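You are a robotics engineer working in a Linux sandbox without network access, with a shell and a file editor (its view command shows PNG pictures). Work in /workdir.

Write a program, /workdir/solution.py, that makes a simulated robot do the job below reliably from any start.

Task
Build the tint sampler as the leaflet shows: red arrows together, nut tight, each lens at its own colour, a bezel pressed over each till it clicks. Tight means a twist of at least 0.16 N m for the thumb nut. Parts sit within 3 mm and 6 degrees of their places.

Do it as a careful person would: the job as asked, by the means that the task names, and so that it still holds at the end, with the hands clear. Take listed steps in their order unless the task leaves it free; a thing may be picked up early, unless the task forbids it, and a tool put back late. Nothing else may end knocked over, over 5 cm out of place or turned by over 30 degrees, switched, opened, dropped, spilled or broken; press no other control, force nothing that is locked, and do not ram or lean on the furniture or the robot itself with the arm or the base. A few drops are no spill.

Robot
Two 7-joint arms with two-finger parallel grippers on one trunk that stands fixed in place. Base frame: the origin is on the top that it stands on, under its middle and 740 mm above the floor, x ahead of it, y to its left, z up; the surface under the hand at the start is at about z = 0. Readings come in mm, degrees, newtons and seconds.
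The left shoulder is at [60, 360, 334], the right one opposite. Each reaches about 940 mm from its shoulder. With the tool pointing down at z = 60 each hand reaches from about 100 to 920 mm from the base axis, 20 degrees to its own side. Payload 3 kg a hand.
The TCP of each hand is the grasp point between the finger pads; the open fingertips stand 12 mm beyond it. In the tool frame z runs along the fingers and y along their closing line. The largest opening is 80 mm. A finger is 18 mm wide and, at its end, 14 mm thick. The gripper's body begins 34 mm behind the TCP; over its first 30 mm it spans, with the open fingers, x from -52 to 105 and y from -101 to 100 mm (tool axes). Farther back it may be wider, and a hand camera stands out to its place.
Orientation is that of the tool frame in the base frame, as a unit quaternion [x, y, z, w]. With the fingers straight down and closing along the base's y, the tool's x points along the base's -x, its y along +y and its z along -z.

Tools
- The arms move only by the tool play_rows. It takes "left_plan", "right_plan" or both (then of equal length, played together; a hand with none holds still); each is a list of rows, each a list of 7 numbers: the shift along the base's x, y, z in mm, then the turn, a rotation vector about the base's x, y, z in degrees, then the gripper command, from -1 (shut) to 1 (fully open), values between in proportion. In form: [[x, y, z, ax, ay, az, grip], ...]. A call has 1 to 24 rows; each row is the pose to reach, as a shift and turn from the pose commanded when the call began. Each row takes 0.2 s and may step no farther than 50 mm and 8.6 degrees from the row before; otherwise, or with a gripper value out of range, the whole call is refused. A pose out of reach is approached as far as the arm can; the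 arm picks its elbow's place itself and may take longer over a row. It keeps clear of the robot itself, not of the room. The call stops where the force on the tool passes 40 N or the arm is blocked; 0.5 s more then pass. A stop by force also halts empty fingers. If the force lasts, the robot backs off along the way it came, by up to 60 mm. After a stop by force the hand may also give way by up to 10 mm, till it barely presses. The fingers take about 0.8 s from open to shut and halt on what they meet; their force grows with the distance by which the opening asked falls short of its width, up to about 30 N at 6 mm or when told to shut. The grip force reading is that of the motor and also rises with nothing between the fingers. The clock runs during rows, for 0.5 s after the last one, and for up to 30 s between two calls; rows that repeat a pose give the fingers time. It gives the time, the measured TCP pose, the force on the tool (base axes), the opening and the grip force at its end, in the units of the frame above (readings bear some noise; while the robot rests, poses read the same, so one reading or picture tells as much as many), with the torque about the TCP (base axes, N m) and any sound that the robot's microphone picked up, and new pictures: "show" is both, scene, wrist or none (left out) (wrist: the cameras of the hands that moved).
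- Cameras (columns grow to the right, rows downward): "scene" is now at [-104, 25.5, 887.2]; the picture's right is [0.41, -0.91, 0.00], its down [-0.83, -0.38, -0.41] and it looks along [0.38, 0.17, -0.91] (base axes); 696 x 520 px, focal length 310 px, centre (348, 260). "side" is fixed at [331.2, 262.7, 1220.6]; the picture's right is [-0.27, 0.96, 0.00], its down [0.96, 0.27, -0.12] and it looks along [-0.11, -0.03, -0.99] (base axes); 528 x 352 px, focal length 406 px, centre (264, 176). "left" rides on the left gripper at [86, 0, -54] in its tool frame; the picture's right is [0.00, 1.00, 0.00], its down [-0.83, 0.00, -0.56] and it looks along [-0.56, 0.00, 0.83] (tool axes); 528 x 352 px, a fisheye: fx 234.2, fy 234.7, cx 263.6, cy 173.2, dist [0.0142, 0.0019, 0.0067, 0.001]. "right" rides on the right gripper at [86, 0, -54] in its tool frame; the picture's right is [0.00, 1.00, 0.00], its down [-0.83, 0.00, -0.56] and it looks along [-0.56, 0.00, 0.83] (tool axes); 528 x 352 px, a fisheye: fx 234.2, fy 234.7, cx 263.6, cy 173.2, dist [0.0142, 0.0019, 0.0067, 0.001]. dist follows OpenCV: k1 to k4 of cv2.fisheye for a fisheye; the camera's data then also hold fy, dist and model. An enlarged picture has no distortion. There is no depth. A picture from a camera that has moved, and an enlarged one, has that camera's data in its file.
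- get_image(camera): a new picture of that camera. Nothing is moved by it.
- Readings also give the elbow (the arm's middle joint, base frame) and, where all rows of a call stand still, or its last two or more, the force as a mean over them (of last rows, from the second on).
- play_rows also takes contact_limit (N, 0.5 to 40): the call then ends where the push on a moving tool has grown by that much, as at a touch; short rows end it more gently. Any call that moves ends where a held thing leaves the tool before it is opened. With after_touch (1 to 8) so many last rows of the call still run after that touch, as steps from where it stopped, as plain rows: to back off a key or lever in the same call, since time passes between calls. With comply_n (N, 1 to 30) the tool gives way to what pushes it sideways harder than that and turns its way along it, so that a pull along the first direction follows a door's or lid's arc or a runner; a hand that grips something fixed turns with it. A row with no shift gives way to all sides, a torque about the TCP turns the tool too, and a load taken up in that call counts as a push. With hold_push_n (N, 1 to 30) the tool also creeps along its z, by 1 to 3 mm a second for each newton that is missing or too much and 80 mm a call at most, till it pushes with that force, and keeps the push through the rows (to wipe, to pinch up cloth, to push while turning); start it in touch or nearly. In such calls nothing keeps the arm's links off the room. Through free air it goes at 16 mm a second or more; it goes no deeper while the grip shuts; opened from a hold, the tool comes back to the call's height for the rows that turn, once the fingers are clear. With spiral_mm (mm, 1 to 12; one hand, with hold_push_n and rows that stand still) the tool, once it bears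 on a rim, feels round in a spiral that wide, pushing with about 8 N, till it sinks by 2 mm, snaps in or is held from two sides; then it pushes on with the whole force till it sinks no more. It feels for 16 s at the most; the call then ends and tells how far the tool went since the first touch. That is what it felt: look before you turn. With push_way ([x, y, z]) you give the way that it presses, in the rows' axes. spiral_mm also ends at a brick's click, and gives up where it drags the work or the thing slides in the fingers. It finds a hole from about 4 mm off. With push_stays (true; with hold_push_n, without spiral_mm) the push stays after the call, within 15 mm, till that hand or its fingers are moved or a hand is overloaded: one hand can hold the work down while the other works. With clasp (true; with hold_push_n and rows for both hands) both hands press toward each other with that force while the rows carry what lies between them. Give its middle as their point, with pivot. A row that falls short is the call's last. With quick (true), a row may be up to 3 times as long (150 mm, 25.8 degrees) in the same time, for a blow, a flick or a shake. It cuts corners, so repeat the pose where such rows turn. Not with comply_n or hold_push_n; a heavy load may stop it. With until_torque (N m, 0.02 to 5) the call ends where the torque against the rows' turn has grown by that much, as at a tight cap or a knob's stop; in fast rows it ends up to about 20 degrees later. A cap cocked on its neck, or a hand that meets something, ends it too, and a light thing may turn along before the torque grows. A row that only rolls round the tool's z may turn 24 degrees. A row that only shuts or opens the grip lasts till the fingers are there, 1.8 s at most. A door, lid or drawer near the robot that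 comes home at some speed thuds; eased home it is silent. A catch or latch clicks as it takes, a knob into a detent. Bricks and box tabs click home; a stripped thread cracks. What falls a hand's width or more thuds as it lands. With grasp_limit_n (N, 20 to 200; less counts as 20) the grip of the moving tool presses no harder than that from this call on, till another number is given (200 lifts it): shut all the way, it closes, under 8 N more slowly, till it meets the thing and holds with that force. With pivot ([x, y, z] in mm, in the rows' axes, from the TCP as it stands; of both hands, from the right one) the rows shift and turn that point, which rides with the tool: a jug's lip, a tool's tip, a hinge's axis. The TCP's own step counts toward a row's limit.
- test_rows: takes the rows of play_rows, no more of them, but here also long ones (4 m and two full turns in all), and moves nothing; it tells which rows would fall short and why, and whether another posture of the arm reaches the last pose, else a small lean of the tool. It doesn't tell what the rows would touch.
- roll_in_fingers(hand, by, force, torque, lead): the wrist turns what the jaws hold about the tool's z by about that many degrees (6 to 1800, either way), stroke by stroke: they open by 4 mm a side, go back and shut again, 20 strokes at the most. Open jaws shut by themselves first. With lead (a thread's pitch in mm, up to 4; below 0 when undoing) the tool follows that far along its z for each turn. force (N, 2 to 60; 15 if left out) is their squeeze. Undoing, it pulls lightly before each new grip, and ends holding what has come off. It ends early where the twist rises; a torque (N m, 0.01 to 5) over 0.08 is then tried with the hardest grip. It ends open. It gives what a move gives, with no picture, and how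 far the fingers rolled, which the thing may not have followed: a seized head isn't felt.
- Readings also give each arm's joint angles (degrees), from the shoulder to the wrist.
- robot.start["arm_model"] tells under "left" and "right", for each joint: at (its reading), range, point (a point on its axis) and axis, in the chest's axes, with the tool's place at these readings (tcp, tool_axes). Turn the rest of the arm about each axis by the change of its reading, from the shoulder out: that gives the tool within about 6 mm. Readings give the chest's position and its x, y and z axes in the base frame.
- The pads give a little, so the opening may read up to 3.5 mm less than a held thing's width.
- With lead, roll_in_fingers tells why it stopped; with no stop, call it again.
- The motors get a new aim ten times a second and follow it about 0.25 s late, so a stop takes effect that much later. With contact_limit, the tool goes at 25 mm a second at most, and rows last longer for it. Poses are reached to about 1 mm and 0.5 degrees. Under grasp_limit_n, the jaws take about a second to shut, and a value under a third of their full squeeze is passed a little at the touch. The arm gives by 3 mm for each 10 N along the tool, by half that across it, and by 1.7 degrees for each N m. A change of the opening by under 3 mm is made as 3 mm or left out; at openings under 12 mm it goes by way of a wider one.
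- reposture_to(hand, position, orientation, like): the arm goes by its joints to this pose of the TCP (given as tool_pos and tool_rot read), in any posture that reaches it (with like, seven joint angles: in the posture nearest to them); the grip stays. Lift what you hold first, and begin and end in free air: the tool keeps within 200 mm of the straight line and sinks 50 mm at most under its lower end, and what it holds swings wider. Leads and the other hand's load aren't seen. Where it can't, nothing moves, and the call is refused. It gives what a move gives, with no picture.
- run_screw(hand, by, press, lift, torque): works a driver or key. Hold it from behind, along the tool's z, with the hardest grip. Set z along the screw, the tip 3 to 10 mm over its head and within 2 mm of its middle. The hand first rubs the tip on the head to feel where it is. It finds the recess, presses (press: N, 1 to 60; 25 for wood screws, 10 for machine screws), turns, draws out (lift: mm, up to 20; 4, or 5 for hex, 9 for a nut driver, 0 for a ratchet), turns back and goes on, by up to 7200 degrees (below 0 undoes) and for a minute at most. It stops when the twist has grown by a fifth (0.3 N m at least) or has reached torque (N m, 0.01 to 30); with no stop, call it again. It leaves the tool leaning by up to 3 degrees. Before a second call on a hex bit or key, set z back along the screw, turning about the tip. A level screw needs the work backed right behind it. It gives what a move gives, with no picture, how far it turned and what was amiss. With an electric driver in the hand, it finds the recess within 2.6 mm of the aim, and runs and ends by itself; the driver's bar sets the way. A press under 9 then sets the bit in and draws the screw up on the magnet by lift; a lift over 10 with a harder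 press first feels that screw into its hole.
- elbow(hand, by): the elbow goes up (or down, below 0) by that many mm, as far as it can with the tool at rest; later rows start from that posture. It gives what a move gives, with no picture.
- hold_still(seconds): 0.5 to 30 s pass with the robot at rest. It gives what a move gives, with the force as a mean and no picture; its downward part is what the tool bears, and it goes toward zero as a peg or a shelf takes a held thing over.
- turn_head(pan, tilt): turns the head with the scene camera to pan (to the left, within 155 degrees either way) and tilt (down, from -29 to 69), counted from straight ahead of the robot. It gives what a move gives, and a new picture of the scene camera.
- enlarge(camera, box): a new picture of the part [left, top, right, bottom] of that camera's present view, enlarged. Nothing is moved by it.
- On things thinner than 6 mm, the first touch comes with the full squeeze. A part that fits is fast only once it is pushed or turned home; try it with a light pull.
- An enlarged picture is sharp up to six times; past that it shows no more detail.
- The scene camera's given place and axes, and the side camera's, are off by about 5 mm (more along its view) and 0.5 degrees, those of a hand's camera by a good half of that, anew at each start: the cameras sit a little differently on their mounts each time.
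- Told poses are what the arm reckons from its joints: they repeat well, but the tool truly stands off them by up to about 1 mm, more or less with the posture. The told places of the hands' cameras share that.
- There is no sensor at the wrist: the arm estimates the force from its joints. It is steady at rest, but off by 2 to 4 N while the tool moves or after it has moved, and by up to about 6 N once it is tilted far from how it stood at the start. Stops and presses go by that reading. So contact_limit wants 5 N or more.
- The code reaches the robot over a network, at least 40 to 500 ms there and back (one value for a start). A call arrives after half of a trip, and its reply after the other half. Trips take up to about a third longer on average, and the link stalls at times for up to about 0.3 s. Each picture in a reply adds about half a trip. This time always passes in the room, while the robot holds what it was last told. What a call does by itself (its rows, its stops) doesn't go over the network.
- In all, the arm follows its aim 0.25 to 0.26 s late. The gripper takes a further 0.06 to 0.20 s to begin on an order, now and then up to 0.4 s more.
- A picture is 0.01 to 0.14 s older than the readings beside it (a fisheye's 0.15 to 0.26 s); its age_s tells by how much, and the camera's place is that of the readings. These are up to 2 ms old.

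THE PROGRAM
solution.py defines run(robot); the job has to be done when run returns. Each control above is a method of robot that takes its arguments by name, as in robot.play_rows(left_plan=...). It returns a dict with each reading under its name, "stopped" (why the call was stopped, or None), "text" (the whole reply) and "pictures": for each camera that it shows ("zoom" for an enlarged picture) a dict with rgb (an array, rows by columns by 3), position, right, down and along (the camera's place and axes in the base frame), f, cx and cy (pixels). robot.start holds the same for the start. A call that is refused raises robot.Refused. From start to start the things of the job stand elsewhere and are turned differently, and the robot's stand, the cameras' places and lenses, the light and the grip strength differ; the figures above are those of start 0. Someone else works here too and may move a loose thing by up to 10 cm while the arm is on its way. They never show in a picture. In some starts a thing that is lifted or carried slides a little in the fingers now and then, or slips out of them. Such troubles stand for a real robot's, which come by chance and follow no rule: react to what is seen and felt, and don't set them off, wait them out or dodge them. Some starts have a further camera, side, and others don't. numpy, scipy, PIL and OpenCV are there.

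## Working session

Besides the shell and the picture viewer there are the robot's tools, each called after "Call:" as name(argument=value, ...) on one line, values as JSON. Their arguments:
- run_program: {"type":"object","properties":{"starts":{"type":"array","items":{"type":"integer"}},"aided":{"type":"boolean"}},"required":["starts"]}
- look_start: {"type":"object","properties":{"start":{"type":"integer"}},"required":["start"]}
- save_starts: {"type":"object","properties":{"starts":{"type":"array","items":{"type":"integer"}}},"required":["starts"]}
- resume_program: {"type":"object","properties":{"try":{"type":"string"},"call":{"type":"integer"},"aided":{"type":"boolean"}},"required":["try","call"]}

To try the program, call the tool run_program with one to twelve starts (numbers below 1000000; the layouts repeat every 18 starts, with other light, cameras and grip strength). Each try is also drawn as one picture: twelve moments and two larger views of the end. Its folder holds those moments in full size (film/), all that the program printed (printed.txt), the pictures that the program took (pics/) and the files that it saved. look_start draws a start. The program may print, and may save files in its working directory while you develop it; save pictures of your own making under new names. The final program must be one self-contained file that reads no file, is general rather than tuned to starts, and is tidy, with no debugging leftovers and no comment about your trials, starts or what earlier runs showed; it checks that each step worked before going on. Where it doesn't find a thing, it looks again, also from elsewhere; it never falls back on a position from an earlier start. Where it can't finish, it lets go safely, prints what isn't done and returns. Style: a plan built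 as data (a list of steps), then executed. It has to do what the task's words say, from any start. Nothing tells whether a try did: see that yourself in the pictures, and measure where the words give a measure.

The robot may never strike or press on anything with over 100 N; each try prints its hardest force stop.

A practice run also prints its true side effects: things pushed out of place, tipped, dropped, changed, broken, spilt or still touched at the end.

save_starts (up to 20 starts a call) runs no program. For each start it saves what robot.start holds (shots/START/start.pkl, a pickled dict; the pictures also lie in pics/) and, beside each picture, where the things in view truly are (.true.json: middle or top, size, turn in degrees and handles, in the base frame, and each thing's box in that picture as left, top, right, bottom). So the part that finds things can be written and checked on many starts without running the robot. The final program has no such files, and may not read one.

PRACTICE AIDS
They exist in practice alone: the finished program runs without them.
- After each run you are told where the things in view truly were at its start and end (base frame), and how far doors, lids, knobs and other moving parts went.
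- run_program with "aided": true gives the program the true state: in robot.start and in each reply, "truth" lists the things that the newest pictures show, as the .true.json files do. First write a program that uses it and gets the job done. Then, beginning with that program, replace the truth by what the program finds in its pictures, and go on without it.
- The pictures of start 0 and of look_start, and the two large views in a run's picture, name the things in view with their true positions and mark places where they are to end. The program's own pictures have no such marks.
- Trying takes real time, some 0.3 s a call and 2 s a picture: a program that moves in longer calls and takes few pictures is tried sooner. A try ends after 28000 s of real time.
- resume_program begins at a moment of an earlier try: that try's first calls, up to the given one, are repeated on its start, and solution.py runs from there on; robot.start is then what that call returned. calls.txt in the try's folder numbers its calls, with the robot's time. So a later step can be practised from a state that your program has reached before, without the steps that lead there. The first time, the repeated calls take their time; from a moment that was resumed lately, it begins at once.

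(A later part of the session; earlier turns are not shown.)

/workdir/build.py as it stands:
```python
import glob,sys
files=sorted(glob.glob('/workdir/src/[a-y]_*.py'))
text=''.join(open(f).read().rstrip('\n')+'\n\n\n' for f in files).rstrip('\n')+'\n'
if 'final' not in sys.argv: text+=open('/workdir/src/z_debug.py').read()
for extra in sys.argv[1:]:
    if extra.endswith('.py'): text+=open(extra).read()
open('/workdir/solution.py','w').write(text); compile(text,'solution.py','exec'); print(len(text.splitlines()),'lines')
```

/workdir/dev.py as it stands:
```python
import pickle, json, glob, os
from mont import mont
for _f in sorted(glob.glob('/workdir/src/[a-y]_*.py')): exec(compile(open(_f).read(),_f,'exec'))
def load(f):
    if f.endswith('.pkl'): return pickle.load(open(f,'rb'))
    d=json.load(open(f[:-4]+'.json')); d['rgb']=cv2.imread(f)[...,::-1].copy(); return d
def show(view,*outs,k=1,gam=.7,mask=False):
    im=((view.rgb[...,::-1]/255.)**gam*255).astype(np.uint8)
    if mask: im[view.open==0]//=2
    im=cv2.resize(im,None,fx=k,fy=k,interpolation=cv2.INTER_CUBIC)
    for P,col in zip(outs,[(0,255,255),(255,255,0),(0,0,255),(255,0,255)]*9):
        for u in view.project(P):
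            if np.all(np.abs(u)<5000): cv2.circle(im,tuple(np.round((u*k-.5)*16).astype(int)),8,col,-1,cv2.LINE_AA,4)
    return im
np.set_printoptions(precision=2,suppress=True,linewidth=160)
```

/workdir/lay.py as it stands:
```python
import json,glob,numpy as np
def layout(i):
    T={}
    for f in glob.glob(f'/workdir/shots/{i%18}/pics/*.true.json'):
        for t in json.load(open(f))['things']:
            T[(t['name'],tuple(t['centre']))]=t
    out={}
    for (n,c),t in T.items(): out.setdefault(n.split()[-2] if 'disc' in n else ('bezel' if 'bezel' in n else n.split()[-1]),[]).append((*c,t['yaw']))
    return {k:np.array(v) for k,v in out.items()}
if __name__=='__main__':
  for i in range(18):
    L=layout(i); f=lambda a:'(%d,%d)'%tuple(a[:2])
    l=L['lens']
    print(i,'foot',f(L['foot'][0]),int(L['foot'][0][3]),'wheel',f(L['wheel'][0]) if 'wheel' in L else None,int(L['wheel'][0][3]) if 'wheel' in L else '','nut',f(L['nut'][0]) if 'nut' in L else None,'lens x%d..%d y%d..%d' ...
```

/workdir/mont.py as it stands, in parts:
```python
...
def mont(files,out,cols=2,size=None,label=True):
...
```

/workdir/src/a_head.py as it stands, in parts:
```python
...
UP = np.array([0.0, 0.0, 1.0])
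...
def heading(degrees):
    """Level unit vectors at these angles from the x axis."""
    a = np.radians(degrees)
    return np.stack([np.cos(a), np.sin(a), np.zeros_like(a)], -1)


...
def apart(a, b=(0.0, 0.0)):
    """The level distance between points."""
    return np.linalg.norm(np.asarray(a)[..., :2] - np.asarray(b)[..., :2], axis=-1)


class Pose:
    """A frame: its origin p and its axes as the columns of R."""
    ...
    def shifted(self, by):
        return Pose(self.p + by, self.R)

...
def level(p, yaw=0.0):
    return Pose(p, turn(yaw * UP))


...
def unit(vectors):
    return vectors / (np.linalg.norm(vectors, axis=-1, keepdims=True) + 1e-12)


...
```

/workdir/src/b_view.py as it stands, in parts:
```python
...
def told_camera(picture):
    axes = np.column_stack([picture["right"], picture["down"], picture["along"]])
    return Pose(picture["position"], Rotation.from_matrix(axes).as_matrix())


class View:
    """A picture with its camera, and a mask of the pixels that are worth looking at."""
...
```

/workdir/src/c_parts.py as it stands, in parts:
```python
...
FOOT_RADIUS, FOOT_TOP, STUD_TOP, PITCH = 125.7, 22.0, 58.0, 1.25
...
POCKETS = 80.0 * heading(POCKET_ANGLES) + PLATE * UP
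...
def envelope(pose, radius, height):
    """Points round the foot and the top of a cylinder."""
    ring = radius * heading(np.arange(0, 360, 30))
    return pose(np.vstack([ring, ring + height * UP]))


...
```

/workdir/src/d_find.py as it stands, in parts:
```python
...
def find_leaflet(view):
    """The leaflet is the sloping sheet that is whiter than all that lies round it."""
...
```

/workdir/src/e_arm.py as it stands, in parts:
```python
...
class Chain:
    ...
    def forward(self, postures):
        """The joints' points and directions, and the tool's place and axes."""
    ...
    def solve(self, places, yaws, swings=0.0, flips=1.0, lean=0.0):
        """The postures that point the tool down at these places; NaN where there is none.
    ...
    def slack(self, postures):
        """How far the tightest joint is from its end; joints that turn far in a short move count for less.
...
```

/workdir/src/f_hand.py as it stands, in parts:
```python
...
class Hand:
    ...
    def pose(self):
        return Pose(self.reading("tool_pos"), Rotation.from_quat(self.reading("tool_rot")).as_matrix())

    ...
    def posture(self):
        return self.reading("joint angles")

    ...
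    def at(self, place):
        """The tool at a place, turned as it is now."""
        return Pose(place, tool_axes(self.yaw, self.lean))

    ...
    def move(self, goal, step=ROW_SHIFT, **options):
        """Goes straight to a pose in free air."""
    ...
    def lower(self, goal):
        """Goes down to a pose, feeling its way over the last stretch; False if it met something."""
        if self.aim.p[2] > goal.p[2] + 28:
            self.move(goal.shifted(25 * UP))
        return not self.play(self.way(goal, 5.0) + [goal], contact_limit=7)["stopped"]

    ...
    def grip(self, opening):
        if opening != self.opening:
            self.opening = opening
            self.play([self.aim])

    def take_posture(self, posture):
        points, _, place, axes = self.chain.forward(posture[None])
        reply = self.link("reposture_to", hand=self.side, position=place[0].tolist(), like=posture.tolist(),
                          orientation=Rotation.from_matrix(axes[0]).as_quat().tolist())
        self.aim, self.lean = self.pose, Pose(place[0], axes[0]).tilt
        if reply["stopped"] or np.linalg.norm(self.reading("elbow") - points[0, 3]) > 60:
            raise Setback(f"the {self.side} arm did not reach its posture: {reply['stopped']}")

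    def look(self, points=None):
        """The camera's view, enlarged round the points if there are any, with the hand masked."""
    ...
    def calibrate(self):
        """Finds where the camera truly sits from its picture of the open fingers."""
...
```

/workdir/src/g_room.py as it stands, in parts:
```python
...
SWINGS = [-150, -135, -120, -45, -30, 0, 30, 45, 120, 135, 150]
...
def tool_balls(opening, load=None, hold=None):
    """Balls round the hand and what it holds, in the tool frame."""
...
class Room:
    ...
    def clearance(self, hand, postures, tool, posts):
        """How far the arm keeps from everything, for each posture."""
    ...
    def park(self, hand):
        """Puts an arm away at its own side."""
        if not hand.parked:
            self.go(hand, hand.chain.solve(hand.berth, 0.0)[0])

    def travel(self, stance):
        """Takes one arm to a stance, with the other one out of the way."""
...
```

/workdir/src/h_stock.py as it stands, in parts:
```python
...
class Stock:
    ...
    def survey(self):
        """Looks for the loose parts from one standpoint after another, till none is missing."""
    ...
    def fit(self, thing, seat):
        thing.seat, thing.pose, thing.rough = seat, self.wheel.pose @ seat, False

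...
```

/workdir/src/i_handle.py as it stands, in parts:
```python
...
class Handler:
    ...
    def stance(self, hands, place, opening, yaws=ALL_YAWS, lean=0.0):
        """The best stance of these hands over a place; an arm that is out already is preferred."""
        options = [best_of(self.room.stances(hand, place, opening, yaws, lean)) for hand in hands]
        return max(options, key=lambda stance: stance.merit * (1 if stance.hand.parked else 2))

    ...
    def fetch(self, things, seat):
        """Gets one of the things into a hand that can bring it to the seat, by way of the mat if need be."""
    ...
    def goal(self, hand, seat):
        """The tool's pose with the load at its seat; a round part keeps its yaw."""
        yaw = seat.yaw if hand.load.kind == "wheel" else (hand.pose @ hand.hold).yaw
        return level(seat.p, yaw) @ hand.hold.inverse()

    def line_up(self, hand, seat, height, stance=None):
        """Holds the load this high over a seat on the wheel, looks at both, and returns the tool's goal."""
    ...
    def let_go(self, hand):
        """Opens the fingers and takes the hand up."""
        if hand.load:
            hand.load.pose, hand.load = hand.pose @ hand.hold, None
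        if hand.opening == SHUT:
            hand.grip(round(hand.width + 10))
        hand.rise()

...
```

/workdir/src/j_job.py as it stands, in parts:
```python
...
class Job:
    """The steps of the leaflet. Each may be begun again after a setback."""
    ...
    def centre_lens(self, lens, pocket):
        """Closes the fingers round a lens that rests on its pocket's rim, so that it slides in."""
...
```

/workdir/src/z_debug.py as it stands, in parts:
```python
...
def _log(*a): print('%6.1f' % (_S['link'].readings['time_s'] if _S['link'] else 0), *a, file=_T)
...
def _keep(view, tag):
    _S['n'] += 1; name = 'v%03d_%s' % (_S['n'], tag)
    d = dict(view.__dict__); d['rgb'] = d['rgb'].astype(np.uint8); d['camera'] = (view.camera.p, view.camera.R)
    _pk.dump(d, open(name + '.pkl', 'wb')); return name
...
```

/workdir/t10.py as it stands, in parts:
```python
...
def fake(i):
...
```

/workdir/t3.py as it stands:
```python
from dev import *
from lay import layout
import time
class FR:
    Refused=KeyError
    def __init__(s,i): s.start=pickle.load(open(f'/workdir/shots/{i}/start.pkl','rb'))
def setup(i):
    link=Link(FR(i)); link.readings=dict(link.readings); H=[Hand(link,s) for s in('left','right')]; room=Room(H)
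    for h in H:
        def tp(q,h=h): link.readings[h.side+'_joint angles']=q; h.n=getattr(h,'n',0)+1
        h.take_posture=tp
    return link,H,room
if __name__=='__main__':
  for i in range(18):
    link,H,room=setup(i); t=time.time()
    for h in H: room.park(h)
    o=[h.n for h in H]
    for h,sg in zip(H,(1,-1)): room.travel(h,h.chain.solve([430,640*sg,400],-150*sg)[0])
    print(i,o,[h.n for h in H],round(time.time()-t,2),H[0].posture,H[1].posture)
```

```bash
cd /workdir && cut -c1-190 runs/029_start38/trace.txt | sed 's/  */ /g' | head -150
```

```text
 0.0 == STEP get the hands ready call 0
 12.3 calibrate True [ 83.97 1.87 -58.09]
 12.3 calibrate True [ 86.63 0.25 -59.28]
 12.3 == STEP put the wheel on the foot, arrows together call 7
 14.8 round {'foot': [0.85], 'wheel': [0.51], 'nut': [0.79], 'bezel': [0.81, 0.8, 0.79, 0.79, 0.78, 0.76, 0.74, 0.69], 'lens': [0.89, 0.85, 0.78, 0.77, 0.76, 0.76, 0.75, 0.71]}
 14.8 survey [('foot', 344.0, 179.0), ('wheel', 407.0, 505.0), ('nut', 459.0, 334.0), ('bezel', 589.0, -262.0), ('bezel', 405.0, -323.0), ('bezel', 492.0, -191.0), ('bezel', 570.0, -142.0
 32.1 travel right merit 30.6 [344. 179. 90.] yaw 65 [ 61. 31. 1. 114. -0. 35. -2.]
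 32.1 sight foot [340.55 179.7 -0.17] yaw 179.8 tilt 0.0 was [344.25 179.18 -0.32] [1.0] v001_foot
 42.5 travel left merit 31.4 [404. 504. 90.] yaw 240 [ -26. 4. 3. 161. -1. 15. -142.]
 44.6 sight wheel [402.75 506.73 0.77] yaw 89.0 tilt 0.0 was [403.06 505.82 -0.27] [0.78, 0.78, 0.78] v002_wheel
 58.8 travel left merit 24.4 [340. 179. 90.] yaw 330 [ 25. -1. 8. 168. 1. 13. 2.]
 58.8 look v003_hold
 58.8 hold [-0.1 0.05 20.31] tilt 0.1 sup 0.84 w 33.6
 67.4 rock (27, -0.5) 0.86 xy [0.43 0.2 ] F [-2.8 1.3 5.2] w 33.6
 70.5 sight wheel [341. 179.97 22.69] yaw -180.0 tilt 0.1 was [340.98 179.95 22.69] [0.73, 0.74, 0.74] v004_wheel
 70.5 FIT wheel [0. 0. 0.] tilt 0.1
 70.5 FIT foot [ 0.47 0.3 -0.86] tilt 0.0
 70.5 == STEP screw the thumb nut tight call 40
 74.4 travel left merit 30.1 [455. 336. 90.] yaw 15 [ 9. 6. -5. 157. 2. 17. 17.]
 74.4 sight nut [456.22 336.05 -0.87] yaw 0.0 tilt 0.0 was [455.02 335.52 0. ] [0.87, 0.88, 0.75, 0.87, 0.88, 0.7, 0.56, 0.65, 0.62] v005_nut
 85.8 travel left merit 20.5 [341. 179. 90.] yaw 60 [ 22. -1. 11. 168. 1. 14. 92.]
 87.0 look v006_hold
 87.0 hold [-0.29 -0.01 15.96] tilt 0.9 sup 0.81 w 28.8
 87.0 wheel [340.37 180.34 23.17] yaw -179.8 tilt 0.0 sup 0.79
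 93.9 rock (6, -1.5) -1.43 xy [-0.12 0.27] F [ 0.5 1.9 -0.6] w 28.8
 93.9 FIT nut [-116.29 -155.38 -56.54] tilt 0.0
 97.3 screw 285.0 z 68.5 Tz 0.06 F [ -3.1 -2.7 -12.3] [ -20. 7. 44. 166. -32. 9. -170.]
 109.3 travel left merit 20.0 [340. 181. 90.] yaw 60 [ 27. -1. 6. 168. 0. 13. 93.]
 110.5 sight nut [339.56 180.64 52.54] yaw -0.0 tilt 0.0 was [340.37 180.34 55.67] [0.81, 0.78, 0.8, 0.8, 0.65, 0.77, 0.4, 0.8, 0.43] v007_nut
 120.3 screw 285.0 z 67.8 Tz 0.19 F [-0.9 0.7 -0.5] [ -16. 7. 41. 166. -28. 10. -173.]
 132.8 travel left merit 20.0 [340. 180. 90.] yaw 60 [ 23. -1. 9. 168. 0. 13. 92.]
 134.4 sight nut [339.44 180.64 51.44] yaw -0.0 tilt 0.4 was [339.56 180.64 52.54] [0.78, 0.78, 0.79, 0.81, 0.8, 0.78, 0.79, 0.42, 0.39] v008_nut
 143.2 screw 285.0 z 66.3 Tz 0.17 F [ 0.1 -0.1 0.7] [ -31. 10. 52. 164. -42. 12. -163.]
 157.1 travel left merit 20.0 [340. 180. 90.] yaw 60 [ 27. -1. 6. 168. 1. 13. 92.]
 158.2 sight nut [339.53 180.43 50.86] yaw 0.0 tilt 0.0 was [339.44 180.64 51.44] [0.84, 0.83, 0.78, 0.83, 0.8, 0.83, 0.82, 0.43, 0.78] v009_nut
 166.9 screw 285.0 z 65.9 Tz 0.2 F [-4. -0.6 1.1] [ -22. 8. 46. 166. -33. 10. -169.]
 179.0 travel left merit 20.0 [340. 180. 90.] yaw 60 [ 23. -1. 10. 168. 1. 13. 92.]
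 180.1 sight nut [339.51 180.45 49.64] yaw 0.0 tilt 0.0 was [339.53 180.43 50.86] [0.81, 0.8, 0.71, 0.8, 0.8, 0.79, 0.8, 0.62, 0.77] v010_nut
 188.3 screw 285.0 z 64.3 Tz 0.14 F [-1.6 -2.3 -1.2] [ -35. 13. 55. 164. -50. 14. -157.]
 199.6 travel left merit 20.0 [340. 181. 90.] yaw 60 [ 38. -1. -6. 168. -1. 13. 94.]
 200.8 sight nut [339.37 180.44 48.76] yaw 0.0 tilt 0.0 was [339.51 180.45 49.64] [0.82, 0.81, 0.79, 0.84, 0.83, 0.81, 0.82, 0.55, 0.73] v011_nut
 210.2 screw 285.0 z 63.3 Tz 0.15 F [-0.4 0.5 0.1] [ -25. 10. 47. 164. -41. 11. -163.]
 222.2 travel left merit 20.0 [340. 180. 90.] yaw 60 [ 22. -1. 10. 168. 1. 13. 92.]
 223.4 sight nut [339.38 180.68 47.57] yaw -0.0 tilt 0.0 was [339.37 180.44 48.76] [0.84, 0.83, 0.82, 0.84, 0.85, 0.82, 0.58, 0.53, 0.84] v012_nut
 232.3 screw 285.0 z 63.0 Tz 0.15 F [-4.8 1. -0.7] [ -37. 14. 56. 163. -54. 15. -154.]
 243.1 travel left merit 20.0 [340. 180. 90.] yaw 60 [ 39. -1. -6. 168. 0. 13. 93.]
 244.2 sight nut [339.26 180.6 46.67] yaw 0.0 tilt 0.0 was [339.38 180.68 47.57] [0.82, 0.79, 0.8, 0.82, 0.83, 0.8, 0.52, 0.51, 0.52] v013_nut
 253.6 ! call 118 play_rows stopped in row 10 (left hand): the torque grew by the amount asked; the commanded pose is now the measured one None
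 253.6 screw 285.0 z 61.9 Tz -0.24 F [-0.1 1.9 -0.5] [ -8. 8. 32. 166. -28. 9. -77.]
 262.6 travel left merit 20.0 [340. 180. 90.] yaw 60 [ 26. -1. 7. 168. 1. 13. 92.]
 263.8 sight nut [339.58 180.55 46. ] yaw 0.0 tilt 0.0 was [339.26 180.6 46.67] [0.83, 0.81, 0.83, 0.83, 0.82, 0.84, 0.55, 0.55, 0.42] v014_nut
 268.7 screw 5.0 z 62.2 Tz 0.24 F [-0.3 -0.2 -1.3] [ 32. 6. 0. 167. -3. 7. 91.]
 269.7 screw 5.0 z 62.1 Tz 0.28 F [-0.4 0.6 -0.1] [ 31. 6. 1. 167. -4. 7. 86.]
 270.6 screw 5.0 z 62.0 Tz 0.09 F [-0.7 0.9 -1.2] [ 30. 6. 2. 167. -4. 7. 81.]
 271.6 screw 5.0 z 62.1 Tz 0.05 F [-0.6 0.7 -0.8] [ 29. 6. 3. 167. -5. 7. 77.]
 274.4 screw 5.0 z 62.1 Tz 0.4 F [ 0.9 -2.1 -1.1] [ 28. 6. 3. 167. -6. 7. 73.]
 275.4 screw 5.0 z 62.1 Tz 0.38 F [1.1 0.4 0.3] [ 27. 6. 4. 167. -6. 7. 68.]
 276.4 screw 5.0 z 62.2 Tz 0.32 F [-0.2 -3.6 0.1] [ 25. 6. 6. 167. -6. 8. 62.]
 277.4 screw 5.0 z 62.1 Tz 0.2 F [ 0.1 -1.7 -0.2] [ 24. 6. 7. 167. -6. 7. 58.]
 278.3 screw 5.0 z 61.9 Tz 0.65 F [ 2.3 -2.6 -0.4] [ 23. 6. 8. 167. -6. 7. 54.]
 279.4 screw 5.0 z 61.9 Tz 0.49 F [ 3.1 -4. -1.4] [ 23. 6. 8. 167. -8. 7. 50.]
 280.4 screw 5.0 z 62.0 Tz 0.41 F [ 2.2 -3.6 -2. ] [ 22. 6. 8. 167. -9. 7. 46.]
 286.4 travel left merit 20.0 [341. 180. 90.] yaw 60 [ 28. -1. 5. 168. 0. 13. 92.]
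 287.6 sight nut [339.44 180.67 46.08] yaw 0.0 tilt 0.0 was [339.58 180.55 46. ] [0.83, 0.83, 0.8, 0.83, 0.83, 0.65, 0.52, 0.56, 0.53] v015_nut
 287.6 == STEP seat the yellow lens call 143
 291.3 travel left merit 26.9 [240. -9. 90.] yaw 15 [ 62. 8. 2. 154. -2. 18. 80.]
 292.5 sight yellow lens [238.62 -10.21 21.26] yaw 0.0 tilt 0.0 was [240.2 -9.05 20. ] [0.97, 0.97, 0.97] v016_lens
 301.4 travel left merit 29.9 [415. 150. 89.] yaw 15 [ 34. 8. -3. 154. 1. 18. 45.]
 303.8 look v017_hold
 303.8 hold [-0.07 -0. 12.33] tilt 0.2 sup 1.00 w 38.2
 303.8 wheel [339.71 180.17 23.05] yaw 179.9 tilt 0.0 sup 0.88
 311.3 rock (7, np.float64(1.3672700610440145)) 2.52 xy [-0.14 0.25] F [0. 0.5 2.7] w 38.2
 314.9 sight yellow lens [413.83 149.43 27.61] yaw -0.0 tilt 0.0 was [413.32 149.62 29.67] [0.86, 0.88, 0.66, 0.86, 0.86, 0.85, 0.59, 0.55, 0.69] v018_lens
 314.9 wheel [339.73 180.18 23.26] yaw 179.9 tilt 0.0 sup 0.79
 314.9 FIT yellow lens [-0.24 -0. 0.35] tilt 0.0
 314.9 == STEP seat the orange lens call 160
 319.2 travel left merit 27.6 [ 300. -224. 90.] yaw 315 [ 67. 34. 1. 108. -1. 38. 24.]
 320.7 sight orange lens [ 300.79 -226.04 21.37] yaw -0.0 tilt 0.0 was [ 300.62 -224.21 20. ] [0.99, 0.99, 0.98] v019_lens
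 331.1 travel left merit 29.2 [370. 106. 90.] yaw 255 [ 36. 7. 3. 156. -0. 17. -66.]
 332.3 look v020_hold
 332.3 hold [ 0.74 -0.12 12.31] tilt 0.2 sup 1.00 w 38.4
 332.3 wheel [339.74 179.96 22.87] yaw 179.7 tilt 0.0 sup 0.79
 339.9 rock (7, np.float64(1.3961501778926653)) 2.42 xy [ 0.81 -0.34] F [-0.8 2.1 1.6] w 38.4
 344.6 sight orange lens [369.94 105.78 27.27] yaw -0.0 tilt 0.0 was [370.68 105.55 29.29] [0.86, 0.87, 0.67, 0.86, 0.86, 0.76, 0.62, 0.63, 0.74] v021_lens
 344.6 wheel [339.63 180.06 22.96] yaw 179.8 tilt 0.0 sup 0.71
 344.6 FIT orange lens [0.07 0.27 0.31] tilt 0.0
 344.6 == STEP seat the brown lens call 177
 348.4 travel left merit 27.0 [ 227. -152. 90.] yaw 225 [ 70. 22. 2. 129. -2. 28. -61.]
 349.9 sight brown lens [ 226.26 -151.07 21.41] yaw 0.0 tilt 0.0 was [ 226.79 -152.04 20. ] [0.96, 0.96, 0.96] v022_lens
 359.1 travel left merit 29.6 [309. 106. 90.] yaw 210 [ 45. 1. 0. 164. 0. 15. -105.]
 360.3 look v023_hold
 360.3 hold [-0.15 0.09 12.13] tilt 0.6 sup 0.99 w 38.4
 360.3 wheel [339.73 180.11 22.98] yaw 179.9 tilt 0.0 sup 0.79
 367.8 rock (7, np.float64(1.570330909252754)) 2.90 xy [-0.32 -0.65] F [-0.8 1.5 2.7] w 38.4
 371.4 sight brown lens [298.2 99.78 4.7 ] yaw 0.0 tilt 0.0 was [308.65 105.7 29.97] [0.84, 0.76, 0.62, 0.84, 0.76, 0.75, 0.81, 0.68, 0.62] v024_lens
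 371.4 wheel [339.77 179.64 23.12] yaw 179.9 tilt 0.0 sup 0.79
 371.4 SETBACK the brown lens is not in its pocket call 193
 378.4 travel left merit 31.7 [298. 100. 90.] yaw 30 [ 46. 1. 1. 164. 0. 14. 78.]
 379.9 sight brown lens [304.49 103.94 32.46] yaw -0.0 tilt 0.0 was [298.2 99.78 4.7 ] [0.74, 0.8, 0.78, 0.78, 0.75, 0.78, 0.69, 0.66, 0.71] v025_lens
 379.9 SETBACK the brown lens lies at its seat call 196
 383.8 travel left merit 34.9 [305. 104. 90.] yaw 345 [ 44. 1. 3. 164. -1. 14. 32.]
 385.0 sight brown lens [321.82 103.15 4.84] yaw 0.0 tilt 0.0 was [304.49 103.94 32.46] [0.79, 0.81, 0.57, 0.75, 0.62, 0.71, 0.58, 0.73, 0.67] v026_lens
 385.0 wheel [339.93 180.15 22.93] yaw 180.0 tilt 0.0 sup 0.78
 385.0 SETBACK the brown lens is not in its pocket call 199
 391.7 travel left merit 27.9 [322. 104. 90.] yaw 210 [-37. 15. 72. 159. -42. 21. -76.]
 393.1 sight brown lens [313.33 107.94 32.38] yaw 0.0 tilt 0.0 was [321.82 103.15 4.84] [0.68, 0.8, 0.67, 0.67, 0.78, 0.77, 0.72, 0.62, 0.77] v027_lens
 393.1 SETBACK the brown lens lies at its seat call 203
 399.3 travel left merit 42.7 [314. 108. 90.] yaw 225 [ 36. 2. 8. 164. -1. 14. -90.]
 400.5 sight brown lens [308.6 105.69 27.12] yaw 0.0 tilt 0.0 was [313.33 107.94 32.38] [0.76, 0.7, 0.8, 0.78, 0.75, 0.8, 0.54, 0.67, 0.66] v028_lens
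 400.5 wheel [339.81 179.67 22.97] yaw 179.9 tilt 0.0 sup 0.78
 400.5 SETBACK the brown lens is not where it was call 207
 410.0 round {'bezel': [0.81, 0.81, 0.8, 0.8, 0.77, 0.76, 0.75, 0.71], 'lens': [0.82, 0.77, 0.77, 0.76, 0.75]}
 421.7 travel left merit 1.0 [430. 640. 400.] yaw 210 [ -35. -17. -2. 127. -0. 70. -187.]
 421.7 round {'bezel': [0.81, 0.81, 0.8, 0.8, 0.77, 0.76, 0.75, 0.71], 'lens': [0.82, 0.77, 0.77, 0.76, 0.75, 0.61]}
 433.2 travel right merit 1.0 [ 430. -640. 400.] yaw 150 [ -35. -17. -2. 127. -1. 70. -187.]
 433.2 round {'bezel': [0.81, 0.81, 0.8, 0.8, 0.77, 0.76, 0.75, 0.71], 'lens': [0.82, 0.77, 0.77, 0.76, 0.75, 0.61]}
 445.8 travel left merit 1.0 [420. 131. 400.] yaw 180 [ 32. -24. 0. 133. 0. 71. -148.]
 445.8 round {'bezel': [0.81, 0.81, 0.81, 0.8, 0.8, 0.76, 0.75, 0.71], 'lens': [0.82, 0.77, 0.77, 0.76, 0.75, 0.61]}
 463.5 travel right merit 1.0 [ 419. -130. 401.] yaw 180 [ 33. -24. -0. 133. 0. 71. -148.]
 463.5 round {'bezel': [0.81, 0.81, 0.81, 0.8, 0.8, 0.78, 0.76, 0.75], 'lens': [0.9, 0.77, 0.77, 0.76, 0.75, 0.64]}
 479.4 travel left merit 1.0 [150. 760. 400.] yaw 240 [ -76. -27. -1. 136. -0. 71. -197.]
 479.4 round {'bezel': [0.81, 0.81, 0.81, 0.8, 0.8, 0.78, 0.76, 0.75], 'lens': [0.9, 0.77, 0.77, 0.76, 0.75, 0.64]}
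 489.1 travel right merit 1.0 [ 150. -761. 400.] yaw 120 [ -72. -26. -4. 135. -2. 71. -196.]
 489.1 round {'bezel': [0.81, 0.81, 0.81, 0.8, 0.8, 0.78, 0.76, 0.75], 'lens': [0.9, 0.77, 0.77, 0.76, 0.75, 0.64]}
 489.1 survey [('bezel', 583.0, -262.0), ('bezel', 401.0, -323.0), ('bezel', 488.0, -191.0), ('bezel', 565.0, -143.0), ('bezel', 489.0, -16.0), ('bezel', 126.0, 69.0), ('bezel', 399.0, 5.0
 497.3 travel right merit 30.4 [273. 282. 90.] yaw 120 [ 70. 40. 2. 97. -2. 43. -47.]
 498.7 sight brown lens [309.52 253.6 25.14] yaw -90.0 tilt 42.1 was [273. 282. 20.] [0.76, 0.78, 0.82] v029_lens
 498.7 SETBACK the brown lens leans call 271
 505.2 travel right merit 39.3 [310. 252. 90.] yaw 276 [ 23. 56. 54. 98. -54. 56. -178.]
 505.2 sight brown lens [310.38 241.33 4.41] yaw 0.0 tilt 0.0 was [309.52 253.6 25.14] [0.81, 0.73, 0.56, 0.8, 0.79, 0.63, 0.61, 0.67, 0.63] v030_lens
 510.6 ! call 277 play_rows stopped in row 2 (right hand): the force on the tool changed by as much as was asked; the commanded pose now lies on the row's line, as far along as the tool g
 510.6 SETBACK the fingers met something beside the brown lens call 277
 516.8 travel right merit 38.4 [311. 242. 90.] yaw 150 [ 65. 37. 3. 103. -3. 40. -81.]
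 516.8 sight brown lens [298.35 262.17 4.41] yaw 0.0 tilt 0.0 was [310.38 241.33 4.41] [0.81, 0.8, 0.73, 0.62, 0.75, 0.7, 0.69, 0.57, 0.56] v031_lens
 521.0 ! call 283 play_rows stopped in row 2 (right hand): the force on the tool changed by as much as was asked; the commanded pose now lies on the row's line, as far along as the tool g
 521.0 SETBACK the fingers met something beside the brown lens call 283
 521.0 == STEP take the hands clear call 283
```

```bash
cd /workdir && cat >> xcommon.py <<'E'
def lv(f):
    v=View.__new__(View); v.__dict__=pickle.load(open(f,'rb')); v.rgb=v.rgb.astype(np.float32)
    if isinstance(v.camera,tuple): v.camera=Pose(*v.camera)
    return v
def V(run,n): return lv(glob.glob(f'/workdir/runs/{run}*/v{n:03d}_*.pkl')[0])
def sheet(ims,cols=3,size=520,out='/workdir/v/a.png'): mont(ims,out,cols,size)
E
cat > t15.py <<'E'
exec(open('xcommon.py').read())
sheet([show(V('029',n)) for n in (18,21,24,25,26,28)]); print(V('029',24).rgb.shape)
E
python t15.py
```

```text
(528, 528, 3)
```

View /workdir/v/a.png

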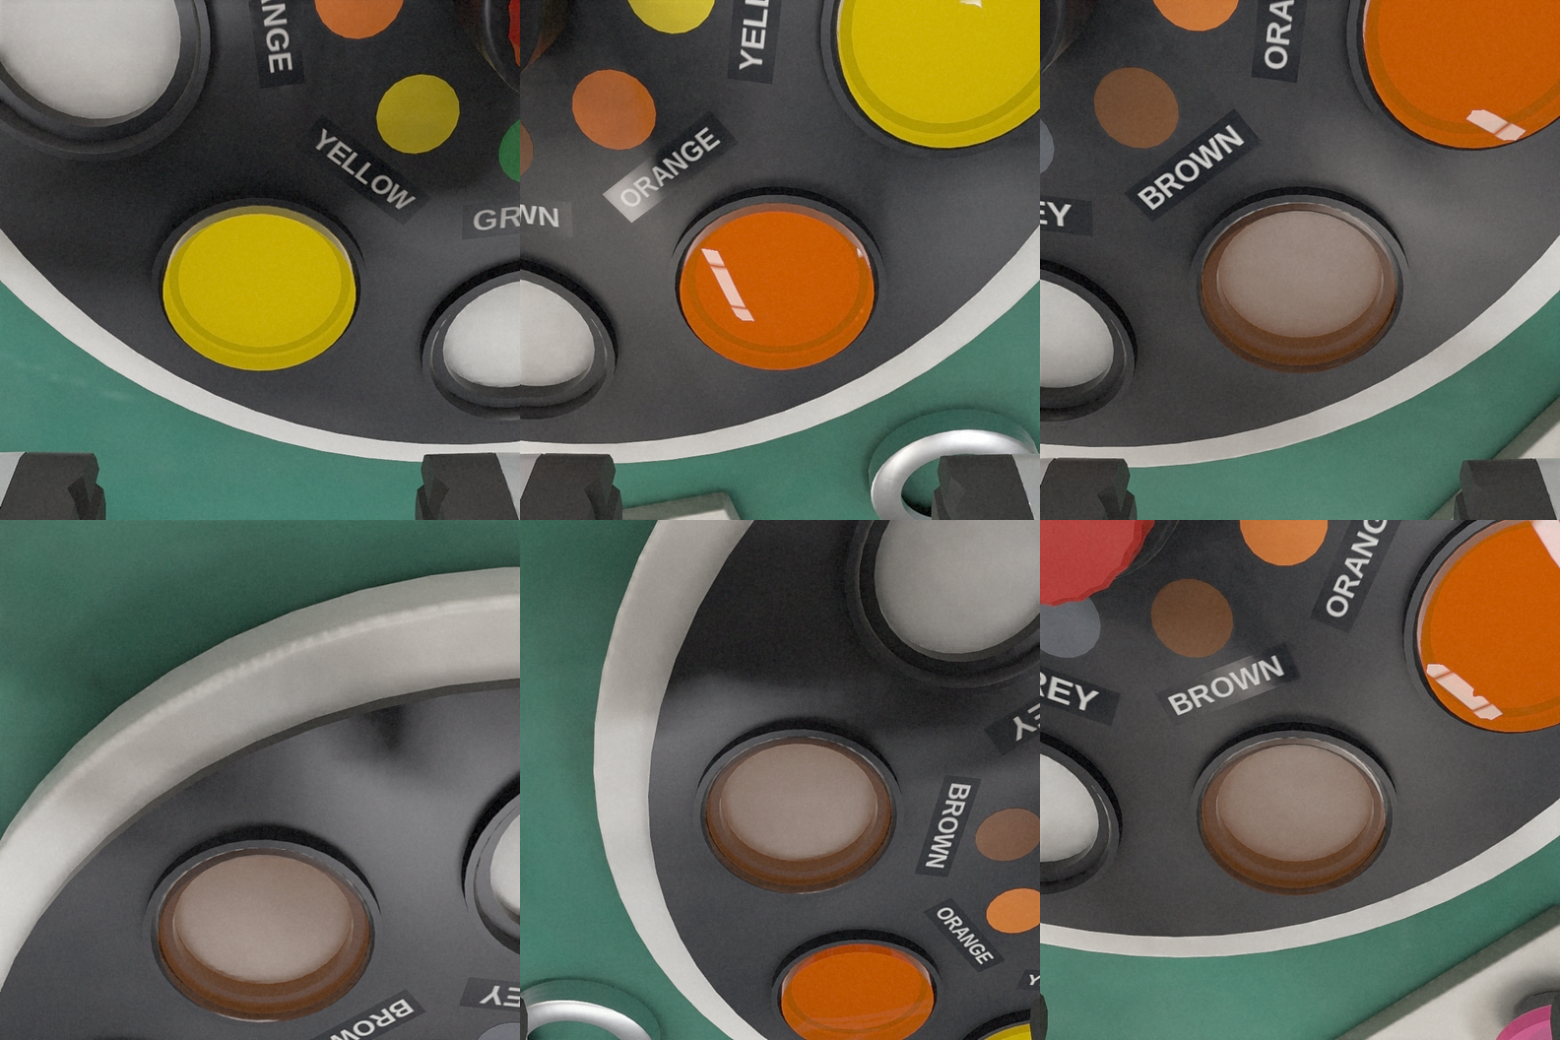

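```bash
cd /workdir && ls runs/011*/ runs/013*/ | grep -v "^$" | tr '\n' ' ' | cut -c1-1500; cat > xres.py <<'E'
def resumed_job(robot, start, wheel=None):
    import pickle
    s=pickle.load(open(f'/workdir/shots/{start%18}/start.pkl','rb'))
    class R:
        def __getattr__(self,n): return getattr(robot,n)
    r=R(); r.start=s; job=Job(r); job.link('hold_still',seconds=.5)
    for h in job.hands: h.aim=h.pose; h.opening=round(h.width); h.lens=robot.get_image(camera=h.side)['pictures'][h.side]
    job.room.leaflet=find_leaflet(View(s['pictures']['scene'],told_camera(s['pictures']['scene']))).pose
    st=job.stock
    if wheel is not None:
        st.wheel.pose=wheel; st.foot.pose=wheel.shifted(-22*UP); st.nut.pose=wheel.shifted(24*UP)
        st.fit(st.wheel,Pose([0,0,0])); st.fit(st.foot,Pose(-FOOT_TOP*UP)); st.fit(st.nut,Pose(24*UP))
        job.pockets={c:Pose(POCKETS[k]) for k,c in enumerate('grey brown orange yellow green blue purple pink'.split())}
    for h in job.hands: job.room.park(h)
    for h in job.hands: h.grip(80.); h.calibrate()
    return job
E
cat > x2.py <<'E'
def run(robot):
    job=resumed_job(robot,38,level([339.7,180.1,22.9],179.9)); st,H=job.stock,job.handler
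    for c in('yellow','orange'): st.lenses[c].pose=st.wheel.pose; st.fit(st.lenses[c],job.pockets[c])
    st.survey(); out=[]
    for c,off in (('brown',[2,0]),('grey',[0,2.2]),('pink',[-1.6,-1.6]),('purple',[3,-3]),('blue',[0,-1.6]),('green',[-4,1])):
        lens,seat=st.lenses[c],job.pockets[c]
        hand,_=H.fetch([lens],st.wheel.pose@seat); goal=H.line_up(hand,seat,30).shifted([*off,0])
        hand.lower(goal.shifted(4.2*UP)); H.let_go(hand); pocket=st.wheel.pose@seat; lens.pose=pocket
        for stage in range(2):
            for k in range(3):
                job.room.travel(H.stance([hand],[*pocket.p[:2],90],80,[hand.yaw+100*(k>0)]))
                v=hand.look(envelope(pocket,50,5)); tr=[t for t in job.link.readings.get('truth',[])]
                r=robot.get_image(camera='left'); tr=[t for t in r['truth'] if 'lens disc' in t['name'] and apart(t['centre'],pocket.p)<15]
                _log('VIEW',c,stage,_keep(v,c),pocket.p,[(t['centre']) for t in tr])
            if stage==0:
                lens.pose=pocket.shifted([*off,0]); hand=job.centre_lens(lens,pocket)
        st.fit(lens,seat)
E
python build.py xres.py x2.py
```

```text
runs/011_start2/: W.pkl W.png W2.pkl W2.png calls.txt film film.png l0a.pkl l0a.png l0b.pkl l0b.png l0c.pkl l0c.png l0d.pkl l0d.png l0e.pkl l0e.png l1a.pkl l1a.png l1b.pkl l1b.png l1c.pkl l1c.png l1d.pkl l1d.png l1e.pkl l1e.png l2a.pkl l2a.png l2b.pkl l2b.png l2c.pkl l2c.png l2d.pkl l2d.png l2e.pkl l2e.png l3a.pkl l3a.png l3b.pkl l3b.png l3c.pkl l3c.png l3d.pkl l3d.png l3e.pkl l3e.png pics printed.txt solution.py runs/013_start2/: b1a.pkl b1a.png b1b.pkl b1b.png b1c.pkl b1c.png b1e.pkl b1e.png b2a.pkl b2a.png b2b.pkl b2b.png b2c.pkl b2c.png b2e.pkl b2e.png b3a.pkl b3a.png b3b.pkl b3b.png b3c.pkl b3c.png b3e.pkl b3e.png calls.txt film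 film.png l0a.pkl l0a.png l0b.pkl l0b.png l0e.pkl l0e.png l4a.pkl l4a.png l4b.pkl l4b.png l4e.pkl l4e.png l5a.pkl l5a.png l5b.pkl l5b.png l5e.pkl l5e.png l6a.pkl l6a.png l6b.pkl l6b.png l6e.pkl l6e.png l7a.pkl l7a.png l7b.pkl l7b.png l7e.pkl l7e.png pics printed.txt solution.py 
1683 lines
```

Call:
resume_program(try="029_start38", call=177, aided=true)

```text
start 38: the program crashed; ended at 454 s after 75 calls; force stops 0; side effects: ts brown is still touched; picture: runs/030_start38/film.png
truly, at the start (base frame, mm): sampler foot middle [340.0, 180.0, 29.0], turned -90.0 degrees; lens wheel middle [403.0, 507.0, 12.0], turned 179.0 degrees; tinted lens disc middle [300.0, -85.0, 23.0], turned -90.0 degrees; tinted lens disc middle [227.0, -151.0, 23.0], turned -88.0 degrees; tinted lens disc middle [301.0, -226.0, 23.0], turned -88.0 degrees; tinted lens disc middle [238.0, -11.0, 23.0], turned -113.0 degrees; tinted lens disc middle [227.0, -228.0, 23.0], turned -94.0 degrees; tinted lens disc middle [296.0, -158.0, 23.0], turned -81.0 degrees; tinted lens disc middle [230.0, -85.0, 23.0], turned -99.0 degrees; tinted lens disc middle [300.0, -15.0, 23.0], turned -90.0 degrees; thumb nut middle [455.0, 336.0, 8.0], turned -85.0 degrees; bezel ring middle [399.0, 6.0, 5.0], turned -5.0 degrees; bezel ring middle [129.0, 68.0, 5.0], turned -114.0 degrees; bezel ring middle [401.0, -324.0, 5.0], turned 94.0 degrees; bezel ring middle [399.0, -107.0, 5.0], turned 165.0 degrees; bezel ring middle [490.0, -15.0, 5.0], turned 155.0 degrees
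truly, at the end (base frame, mm): sampler foot middle [339.0, 180.0, 29.0], turned -90.0 degrees; lens wheel middle [340.0, 180.0, 34.0], turned -90.0 degrees; tinted lens disc middle [300.0, -85.0, 23.0], turned -90.0 degrees; tinted lens disc middle [226.0, -151.0, 80.0], turned -88.0 degrees; tinted lens disc middle [370.0, 106.0, 29.0], turned -148.0 degrees; tinted lens disc middle [414.0, 149.0, 29.0], turned -112.0 degrees; tinted lens disc middle [227.0, -228.0, 23.0], turned -94.0 degrees; tinted lens disc middle [296.0, -158.0, 23.0], turned -81.0 degrees; tinted lens disc middle [230.0, -85.0, 23.0], turned -99.0 degrees; tinted lens disc middle [300.0, -15.0, 23.0], turned -90.0 degrees; thumb nut middle [339.0, 180.0, 54.0], turned -57.0 degrees; bezel ring middle [399.0, 6.0, 5.0], turned -5.0 degrees; bezel ring middle [129.0, 68.0, 5.0], turned -114.0 degrees; bezel ring middle [401.0, -324.0, 5.0], turned 94.0 degrees; bezel ring middle [399.0, -107.0, 5.0], turned 165.0 degrees; bezel ring middle [490.0, -15.0, 5.0], turned 155.0 degrees
Traceback (most recent call last):
  File "solution.py", line 1673, in run
    hand,_=H.fetch([lens],st.wheel.pose@seat); goal=H.line_up(hand,seat,30).shifted([*off,0])
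                                                    ~~~~~~~~~^^^^^^^^^^^^^^
  File "solution.py", line 1314, in line_up
    self.carry(hand, wheel.pose @ seat, stance)
    ~~~~~~~~~~^^^^^^^^^^^^^^^^^^^^^^^^^^^^^^^^^
  File "solution.py", line 1292, in carry
    self.room.travel(stance or self.stance([hand], grasp_point(kind, seat), GRIPS[kind].wide, yaws))
    ~~~~~~~~~~~~~~~~^^^^^^^^^^^^^^^^^^^^^^^^^^^^^^^^^^^^^^^^^^^^^^^^^^^^^^^^^^^^^^^^^^^^^^^^^^^^^^^^
  File "solution.py", line 1621, in g
    r = f(*a, **k)
  File "solution.py", line 1004, in travel
    self.go(stance.hand, stance.posture)
    ~~~~~~~^^^^^^^^^^^^^^^^^^^^^^^^^^^^^
  File "solution.py", line 991, in go
    hand.take_posture(posture)
    ~~~~~~~~~~~~~~~~~^^^^^^^^^
  File "solution.py", line 1647, in _tp
    try: o(h, q)
         ~^^^^^^
  File "solution.py", line 788, in take_posture
    reply = self.link("reposture_to", hand=self.side, position=place[0].tolist(), like=posture.tolist(),
  File "solution.py", line 1621, in g
    r = f(*a, **k)
  File "solution.py", line 665, in __call__
    raise Setback(f"{control} was refused: {refusal}") from None
<run_path>.Setback: reposture_to was refused: it found no way there; nothing moved
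```

```bash
cd /workdir; cut -c1-220 runs/030_start38/trace.txt | sed 's/  */ /g' | tail -22
```

```text
 354.9 calibrate True [ 83.98 1.87 -58.08]
 354.9 calibrate True [ 86.64 0.25 -59.27]
 354.9 FIT yellow lens [ 73.91 -30.61 -4. ] tilt 0.0
 354.9 FIT orange lens [ 30.61 -73.91 -4. ] tilt 0.0
 357.1 round {'bezel': [0.8, 0.79, 0.79, 0.78, 0.78, 0.76, 0.75, 0.71], 'lens': [0.9, 0.88, 0.76, 0.74, 0.73, 0.72]}
 368.0 travel left merit 1.0 [430. 640. 400.] yaw 210 [ -37. -17. -0. 127. -0. 70. -187.]
 368.0 round {'bezel': [0.8, 0.79, 0.79, 0.78, 0.78, 0.76, 0.75, 0.71], 'lens': [0.9, 0.88, 0.76, 0.74, 0.73, 0.72]}
 379.4 travel right merit 1.0 [ 430. -640. 400.] yaw 150 [ -35. -17. -2. 127. -1. 70. -186.]
 379.4 round {'bezel': [0.8, 0.79, 0.79, 0.78, 0.78, 0.76, 0.75, 0.71], 'lens': [0.9, 0.88, 0.76, 0.74, 0.73, 0.72]}
 393.7 travel left merit 1.0 [420. 130. 400.] yaw 180 [ 33. -23. -0. 133. 0. 71. -148.]
 393.7 round {'bezel': [0.84, 0.8, 0.79, 0.79, 0.78, 0.78, 0.75, 0.72], 'lens': [0.9, 0.88, 0.76, 0.74, 0.73, 0.72]}
 411.2 travel right merit 1.0 [ 420. -130. 400.] yaw 180 [ 33. -24. -0. 133. -0. 70. -147.]
 411.2 round {'bezel': [0.84, 0.81, 0.8, 0.8, 0.79, 0.78, 0.78, 0.75], 'lens': [0.9, 0.89, 0.88, 0.83, 0.76, 0.74]}
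 427.4 travel left merit 1.0 [150. 760. 400.] yaw 240 [ -72. -27. -4. 136. -2. 71. -196.]
 427.4 round {'bezel': [0.84, 0.81, 0.8, 0.8, 0.79, 0.78, 0.78, 0.75], 'lens': [0.9, 0.89, 0.88, 0.83, 0.76, 0.74]}
 436.5 travel right merit 1.0 [ 150. -760. 400.] yaw 120 [ -77. -27. -0. 136. 0. 71. -197.]
 436.5 round {'bezel': [0.84, 0.81, 0.8, 0.8, 0.79, 0.78, 0.78, 0.75], 'lens': [0.9, 0.89, 0.88, 0.83, 0.76, 0.74]}
 436.5 survey [('bezel', 589.0, -262.0), ('bezel', 401.0, -325.0), ('bezel', 570.0, -143.0), ('bezel', 492.0, -191.0), ('bezel', 495.0, -16.0), ('bezel', 126.0, 68.0), ('bezel', 403.0, 5.0), ('bezel', 399.0, -107.0), (
 444.6 travel right merit 17.3 [ 231. -151. 90.] yaw 45 [ 0. 19. 61. 152. 138. -25. -125.]
 445.9 sight brown lens [ 226.8 -150.46 21.05] yaw 0.0 tilt 0.0 was [ 231. -151. 20.] [0.96, 0.95, 0.96] v001_lens
 453.2 SETBACK reposture_to was refused: it found no way there; nothing moved call 72
 453.2 LEG right [2.0, 18.0, 61.0, 152.0, 138.0, -24.0, -124.0] [62.0, 21.0, 0.0, 132.0, 0.0, 27.0, -148.0] brown lens
```

```bash
cd /workdir && cat > t15.py <<'E'
from t10 import *
job=fake(2); room=job.room
def leg(side,a,q,kind=None):
    h=job.hands[side=='right']; c=h.chain; a,q=map(np.array,(a,q)); s=np.linspace(0,1,11)[:,None]; Q=a+s*(q-a); pts,dirs,P,R=c.forward(Q)
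    d=unit(P[-1]-P[0]); off=P-P[0]; t=(off@d).clip(0,np.linalg.norm(P[-1]-P[0]))
    print('stray',np.linalg.norm(off-s*off[-1],axis=1).round(),'line',np.linalg.norm(off-t[:,None]*d,axis=1).max().round(),'\nz',P[:,2].round(),'\ntilt',np.degrees(np.arccos(-R[:,2,2])).round(),'\ncl',room.clearance(h,Q,tool_balls(40),np.array(room.fixtures)).round(), P[[0,-1]].round().tolist())
leg('right',[2.0, 18.0, 61.0, 152.0, 138.0, -24.0, -124.0],[62.0, 21.0, 0.0, 132.0, 0.0, 27.0, -148.0])
leg('left',[55,14,-69,158,39,21,-21],[-9,-9,0,151,0,38,-56])
LOG=json.load(open('runs/026_start38/log.json'))
for side,a,q,b,r,dt in LOG:
    if abs(a[4]-q[4])>110: print(side[0],np.round(a).astype(int),np.round(q).astype(int),r[:5],round(dt,1))
E
python t15.py
```

```text
stray [ 0. 34. 61. 80. 91. 93. 87. 74. 55. 30.  0.] line 50.0 
z [91. 83. 81. 82. 86. 89. 91. 91. 90. 88. 88.] 
tilt [ 1.  8. 14. 19. 22. 23. 22. 20. 15.  8.  0.] 
cl [ 87. 115. 119. 122. 124. 126. 128. 130. 133. 134. 136.] [[228.0, -145.0, 91.0], [307.0, 105.0, 88.0]]
stray [ 0. 18. 32. 41. 46. 46. 43. 36. 26. 14.  0.] line 45.0 
z [ 92.  88.  88.  92. 101. 113. 127. 144. 162. 181. 200.] 
tilt [0. 3. 6. 8. 9. 9. 9. 8. 6. 3. 0.] 
cl [107. 107. 108. 109. 110. 111. 111.  99.  92.  93.  95.] [[408.0, 506.0, 92.0], [476.0, 426.0, 200.0]]
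l [ -33    3    4  117    0   60 -160] [  42   14  -87  165 -133  -20 -160] ok 4.1
l [  42   14  -86  165 -134  -20 -159] [  42    2    0  153    0   26 -152] ok 4.1
l [ 72   6  -2 157   0  17 -20] [-15  18  76 160 130 -23 -80] ok 4.0
l [ 32   3   5 117   0  60  65] [  77   19  -55  148 -141  -25   78] ok 4.3
l [ 69 -20 -68 165 -40  29  71] [ 45  -8 -79 168 148 -15  63] repos 0.0
l [ 10  14   0 138   0  27 -86] [ 22  21  54 146 140 -27  45] ok 4.3
l [ 22  21  54 146 139 -27  46] [  55   23    0  128    0   29 -162] ok 5.8
l [  28   20    2  125   -1   35 -104] [  72   15  -84  164 -133  -21  -73] ok 4.1
l [  71   15  -83  164 -134  -20  -71] [-28  12   0 124   0  44 -82] ok 4.3
l [  1  20  57 150 139 -26  47] [  14   22   56  146  -42   27 -151] ok 5.6
l [ 43   2  -3 153   0  26  48] [-70  16  59 153 142 -23 -51] ok 4.3
l [-71  17  60 153 142 -23 -50] [ 22   2   0 162   0  15  76] ok 4.3
l [ 54  32   0 112   0  36 -42] [ 109   20  -55  148 -141  -26  -78] ok 4.3
l [ 107   19  -53  148 -142  -25  -76] [ 50  12   0 124   0  44  -2] ok 5.2
l [-52 -20  68 165  41  29 -10] [  42   19  -55  148 -141  -25  -40] ok 5.1
l [  42   19  -54  148 -141  -25  -40] [ 27  -9   0 151   0  38  20] ok 5.0
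l [-13  16  62 155 142 -22 -90] [ 17 -21   0 143   0  58 -65] ok 4.5
r [ 67  12  -2 147   1  20  55] [-35  13  65 158 144 -20  72] ok 4.3
r [-34  13  64 158 144 -20  72] [  65   15    0  142    0   23 -153] ok 6.3
r [  -8   18   81  162  130  -22 -111] [  59   12    0  124    0   44 -111] ok 4.2
r [ 29  20   1 125  -1  35 -90] [-15  20  55 147 140 -26 -90] ok 4.3
r [-15  20  54 147 141 -26 -91] [  -1   43   50  114  -47   45 -164] ok 5.4
r [ 42  20   0 125   0  35  46] [  42   18  -56  150 -141  -25   36] ok 4.3
r [  43   19  -58  150 -140  -25   34] [-24   2   0 153   0  26 -18] ok 4.3
r [-14   2 -10 153   0  26 -18] [-109   17   79  161  131  -22  -71] ok 4.0
```

```bash
cd /workdir && cat > x2.py <<'E'
def run(robot):
    import pickle, json
    s=pickle.load(open('/workdir/shots/2/start.pkl','rb'))
    class R:
        def __getattr__(self,n): return getattr(robot,n)
    r=R(); r.start=s; job=Job(r); job.link('hold_still',seconds=.5); room=job.room; room.leaflet=level([555,170,0],1)
    for h in job.hands: h.aim=h.pose
    h=job.hands[1]; h.opening=0.; c=h.chain; rng=np.random.default_rng(0); LOG=[]
    room.snags=[(300,0,500,85)]
    h.move(h.at(h.pose.p+[0,0,20]))
    for k in range(400):
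        if len(LOG)>=70: break
        a=h.posture; p=c.shoulder*[1,1,0]+rng.uniform(230,480)*heading(rng.uniform(-20,70))+rng.uniform(110,200)*UP
        q=c.solve(p,rng.uniform(0,360),rng.choice(SWINGS+[0,0,0,15,-15]))
        if c.slack(q)[0]<8: continue
        q=q[0]; sh=np.linspace(0,1,30)[:,None]; Q=a+sh*(q-a); _,_,P,RR=c.forward(Q)
        stray=np.linalg.norm(P-P[0]-sh*(P[-1]-P[0]),axis=1).max()
        if stray>150 or P[:,2].min()<min(P[0,2],P[-1,2])-30 or P[:,2].min()<95 or room.clearance(h,Q,tool_balls(40),np.array(room.fixtures)).min()<25: continue
        tilt=np.degrees(np.arccos(-RR[:,2,2].max())); t=job.link.readings['time_s']
        try: h.take_posture(q); res='ok'
        except Setback as e: res='NO'
        LOG.append((res,round(tilt),round(stray),round(job.link.readings['time_s']-t,1),a.round().tolist(),q.round().tolist(),h.posture.round().tolist()))
    json.dump(LOG,open('log.json','w'))
    print(sorted((l[1],l[0]) for l in LOG))
E
python build.py x2.py
```

```text
1674 lines
```

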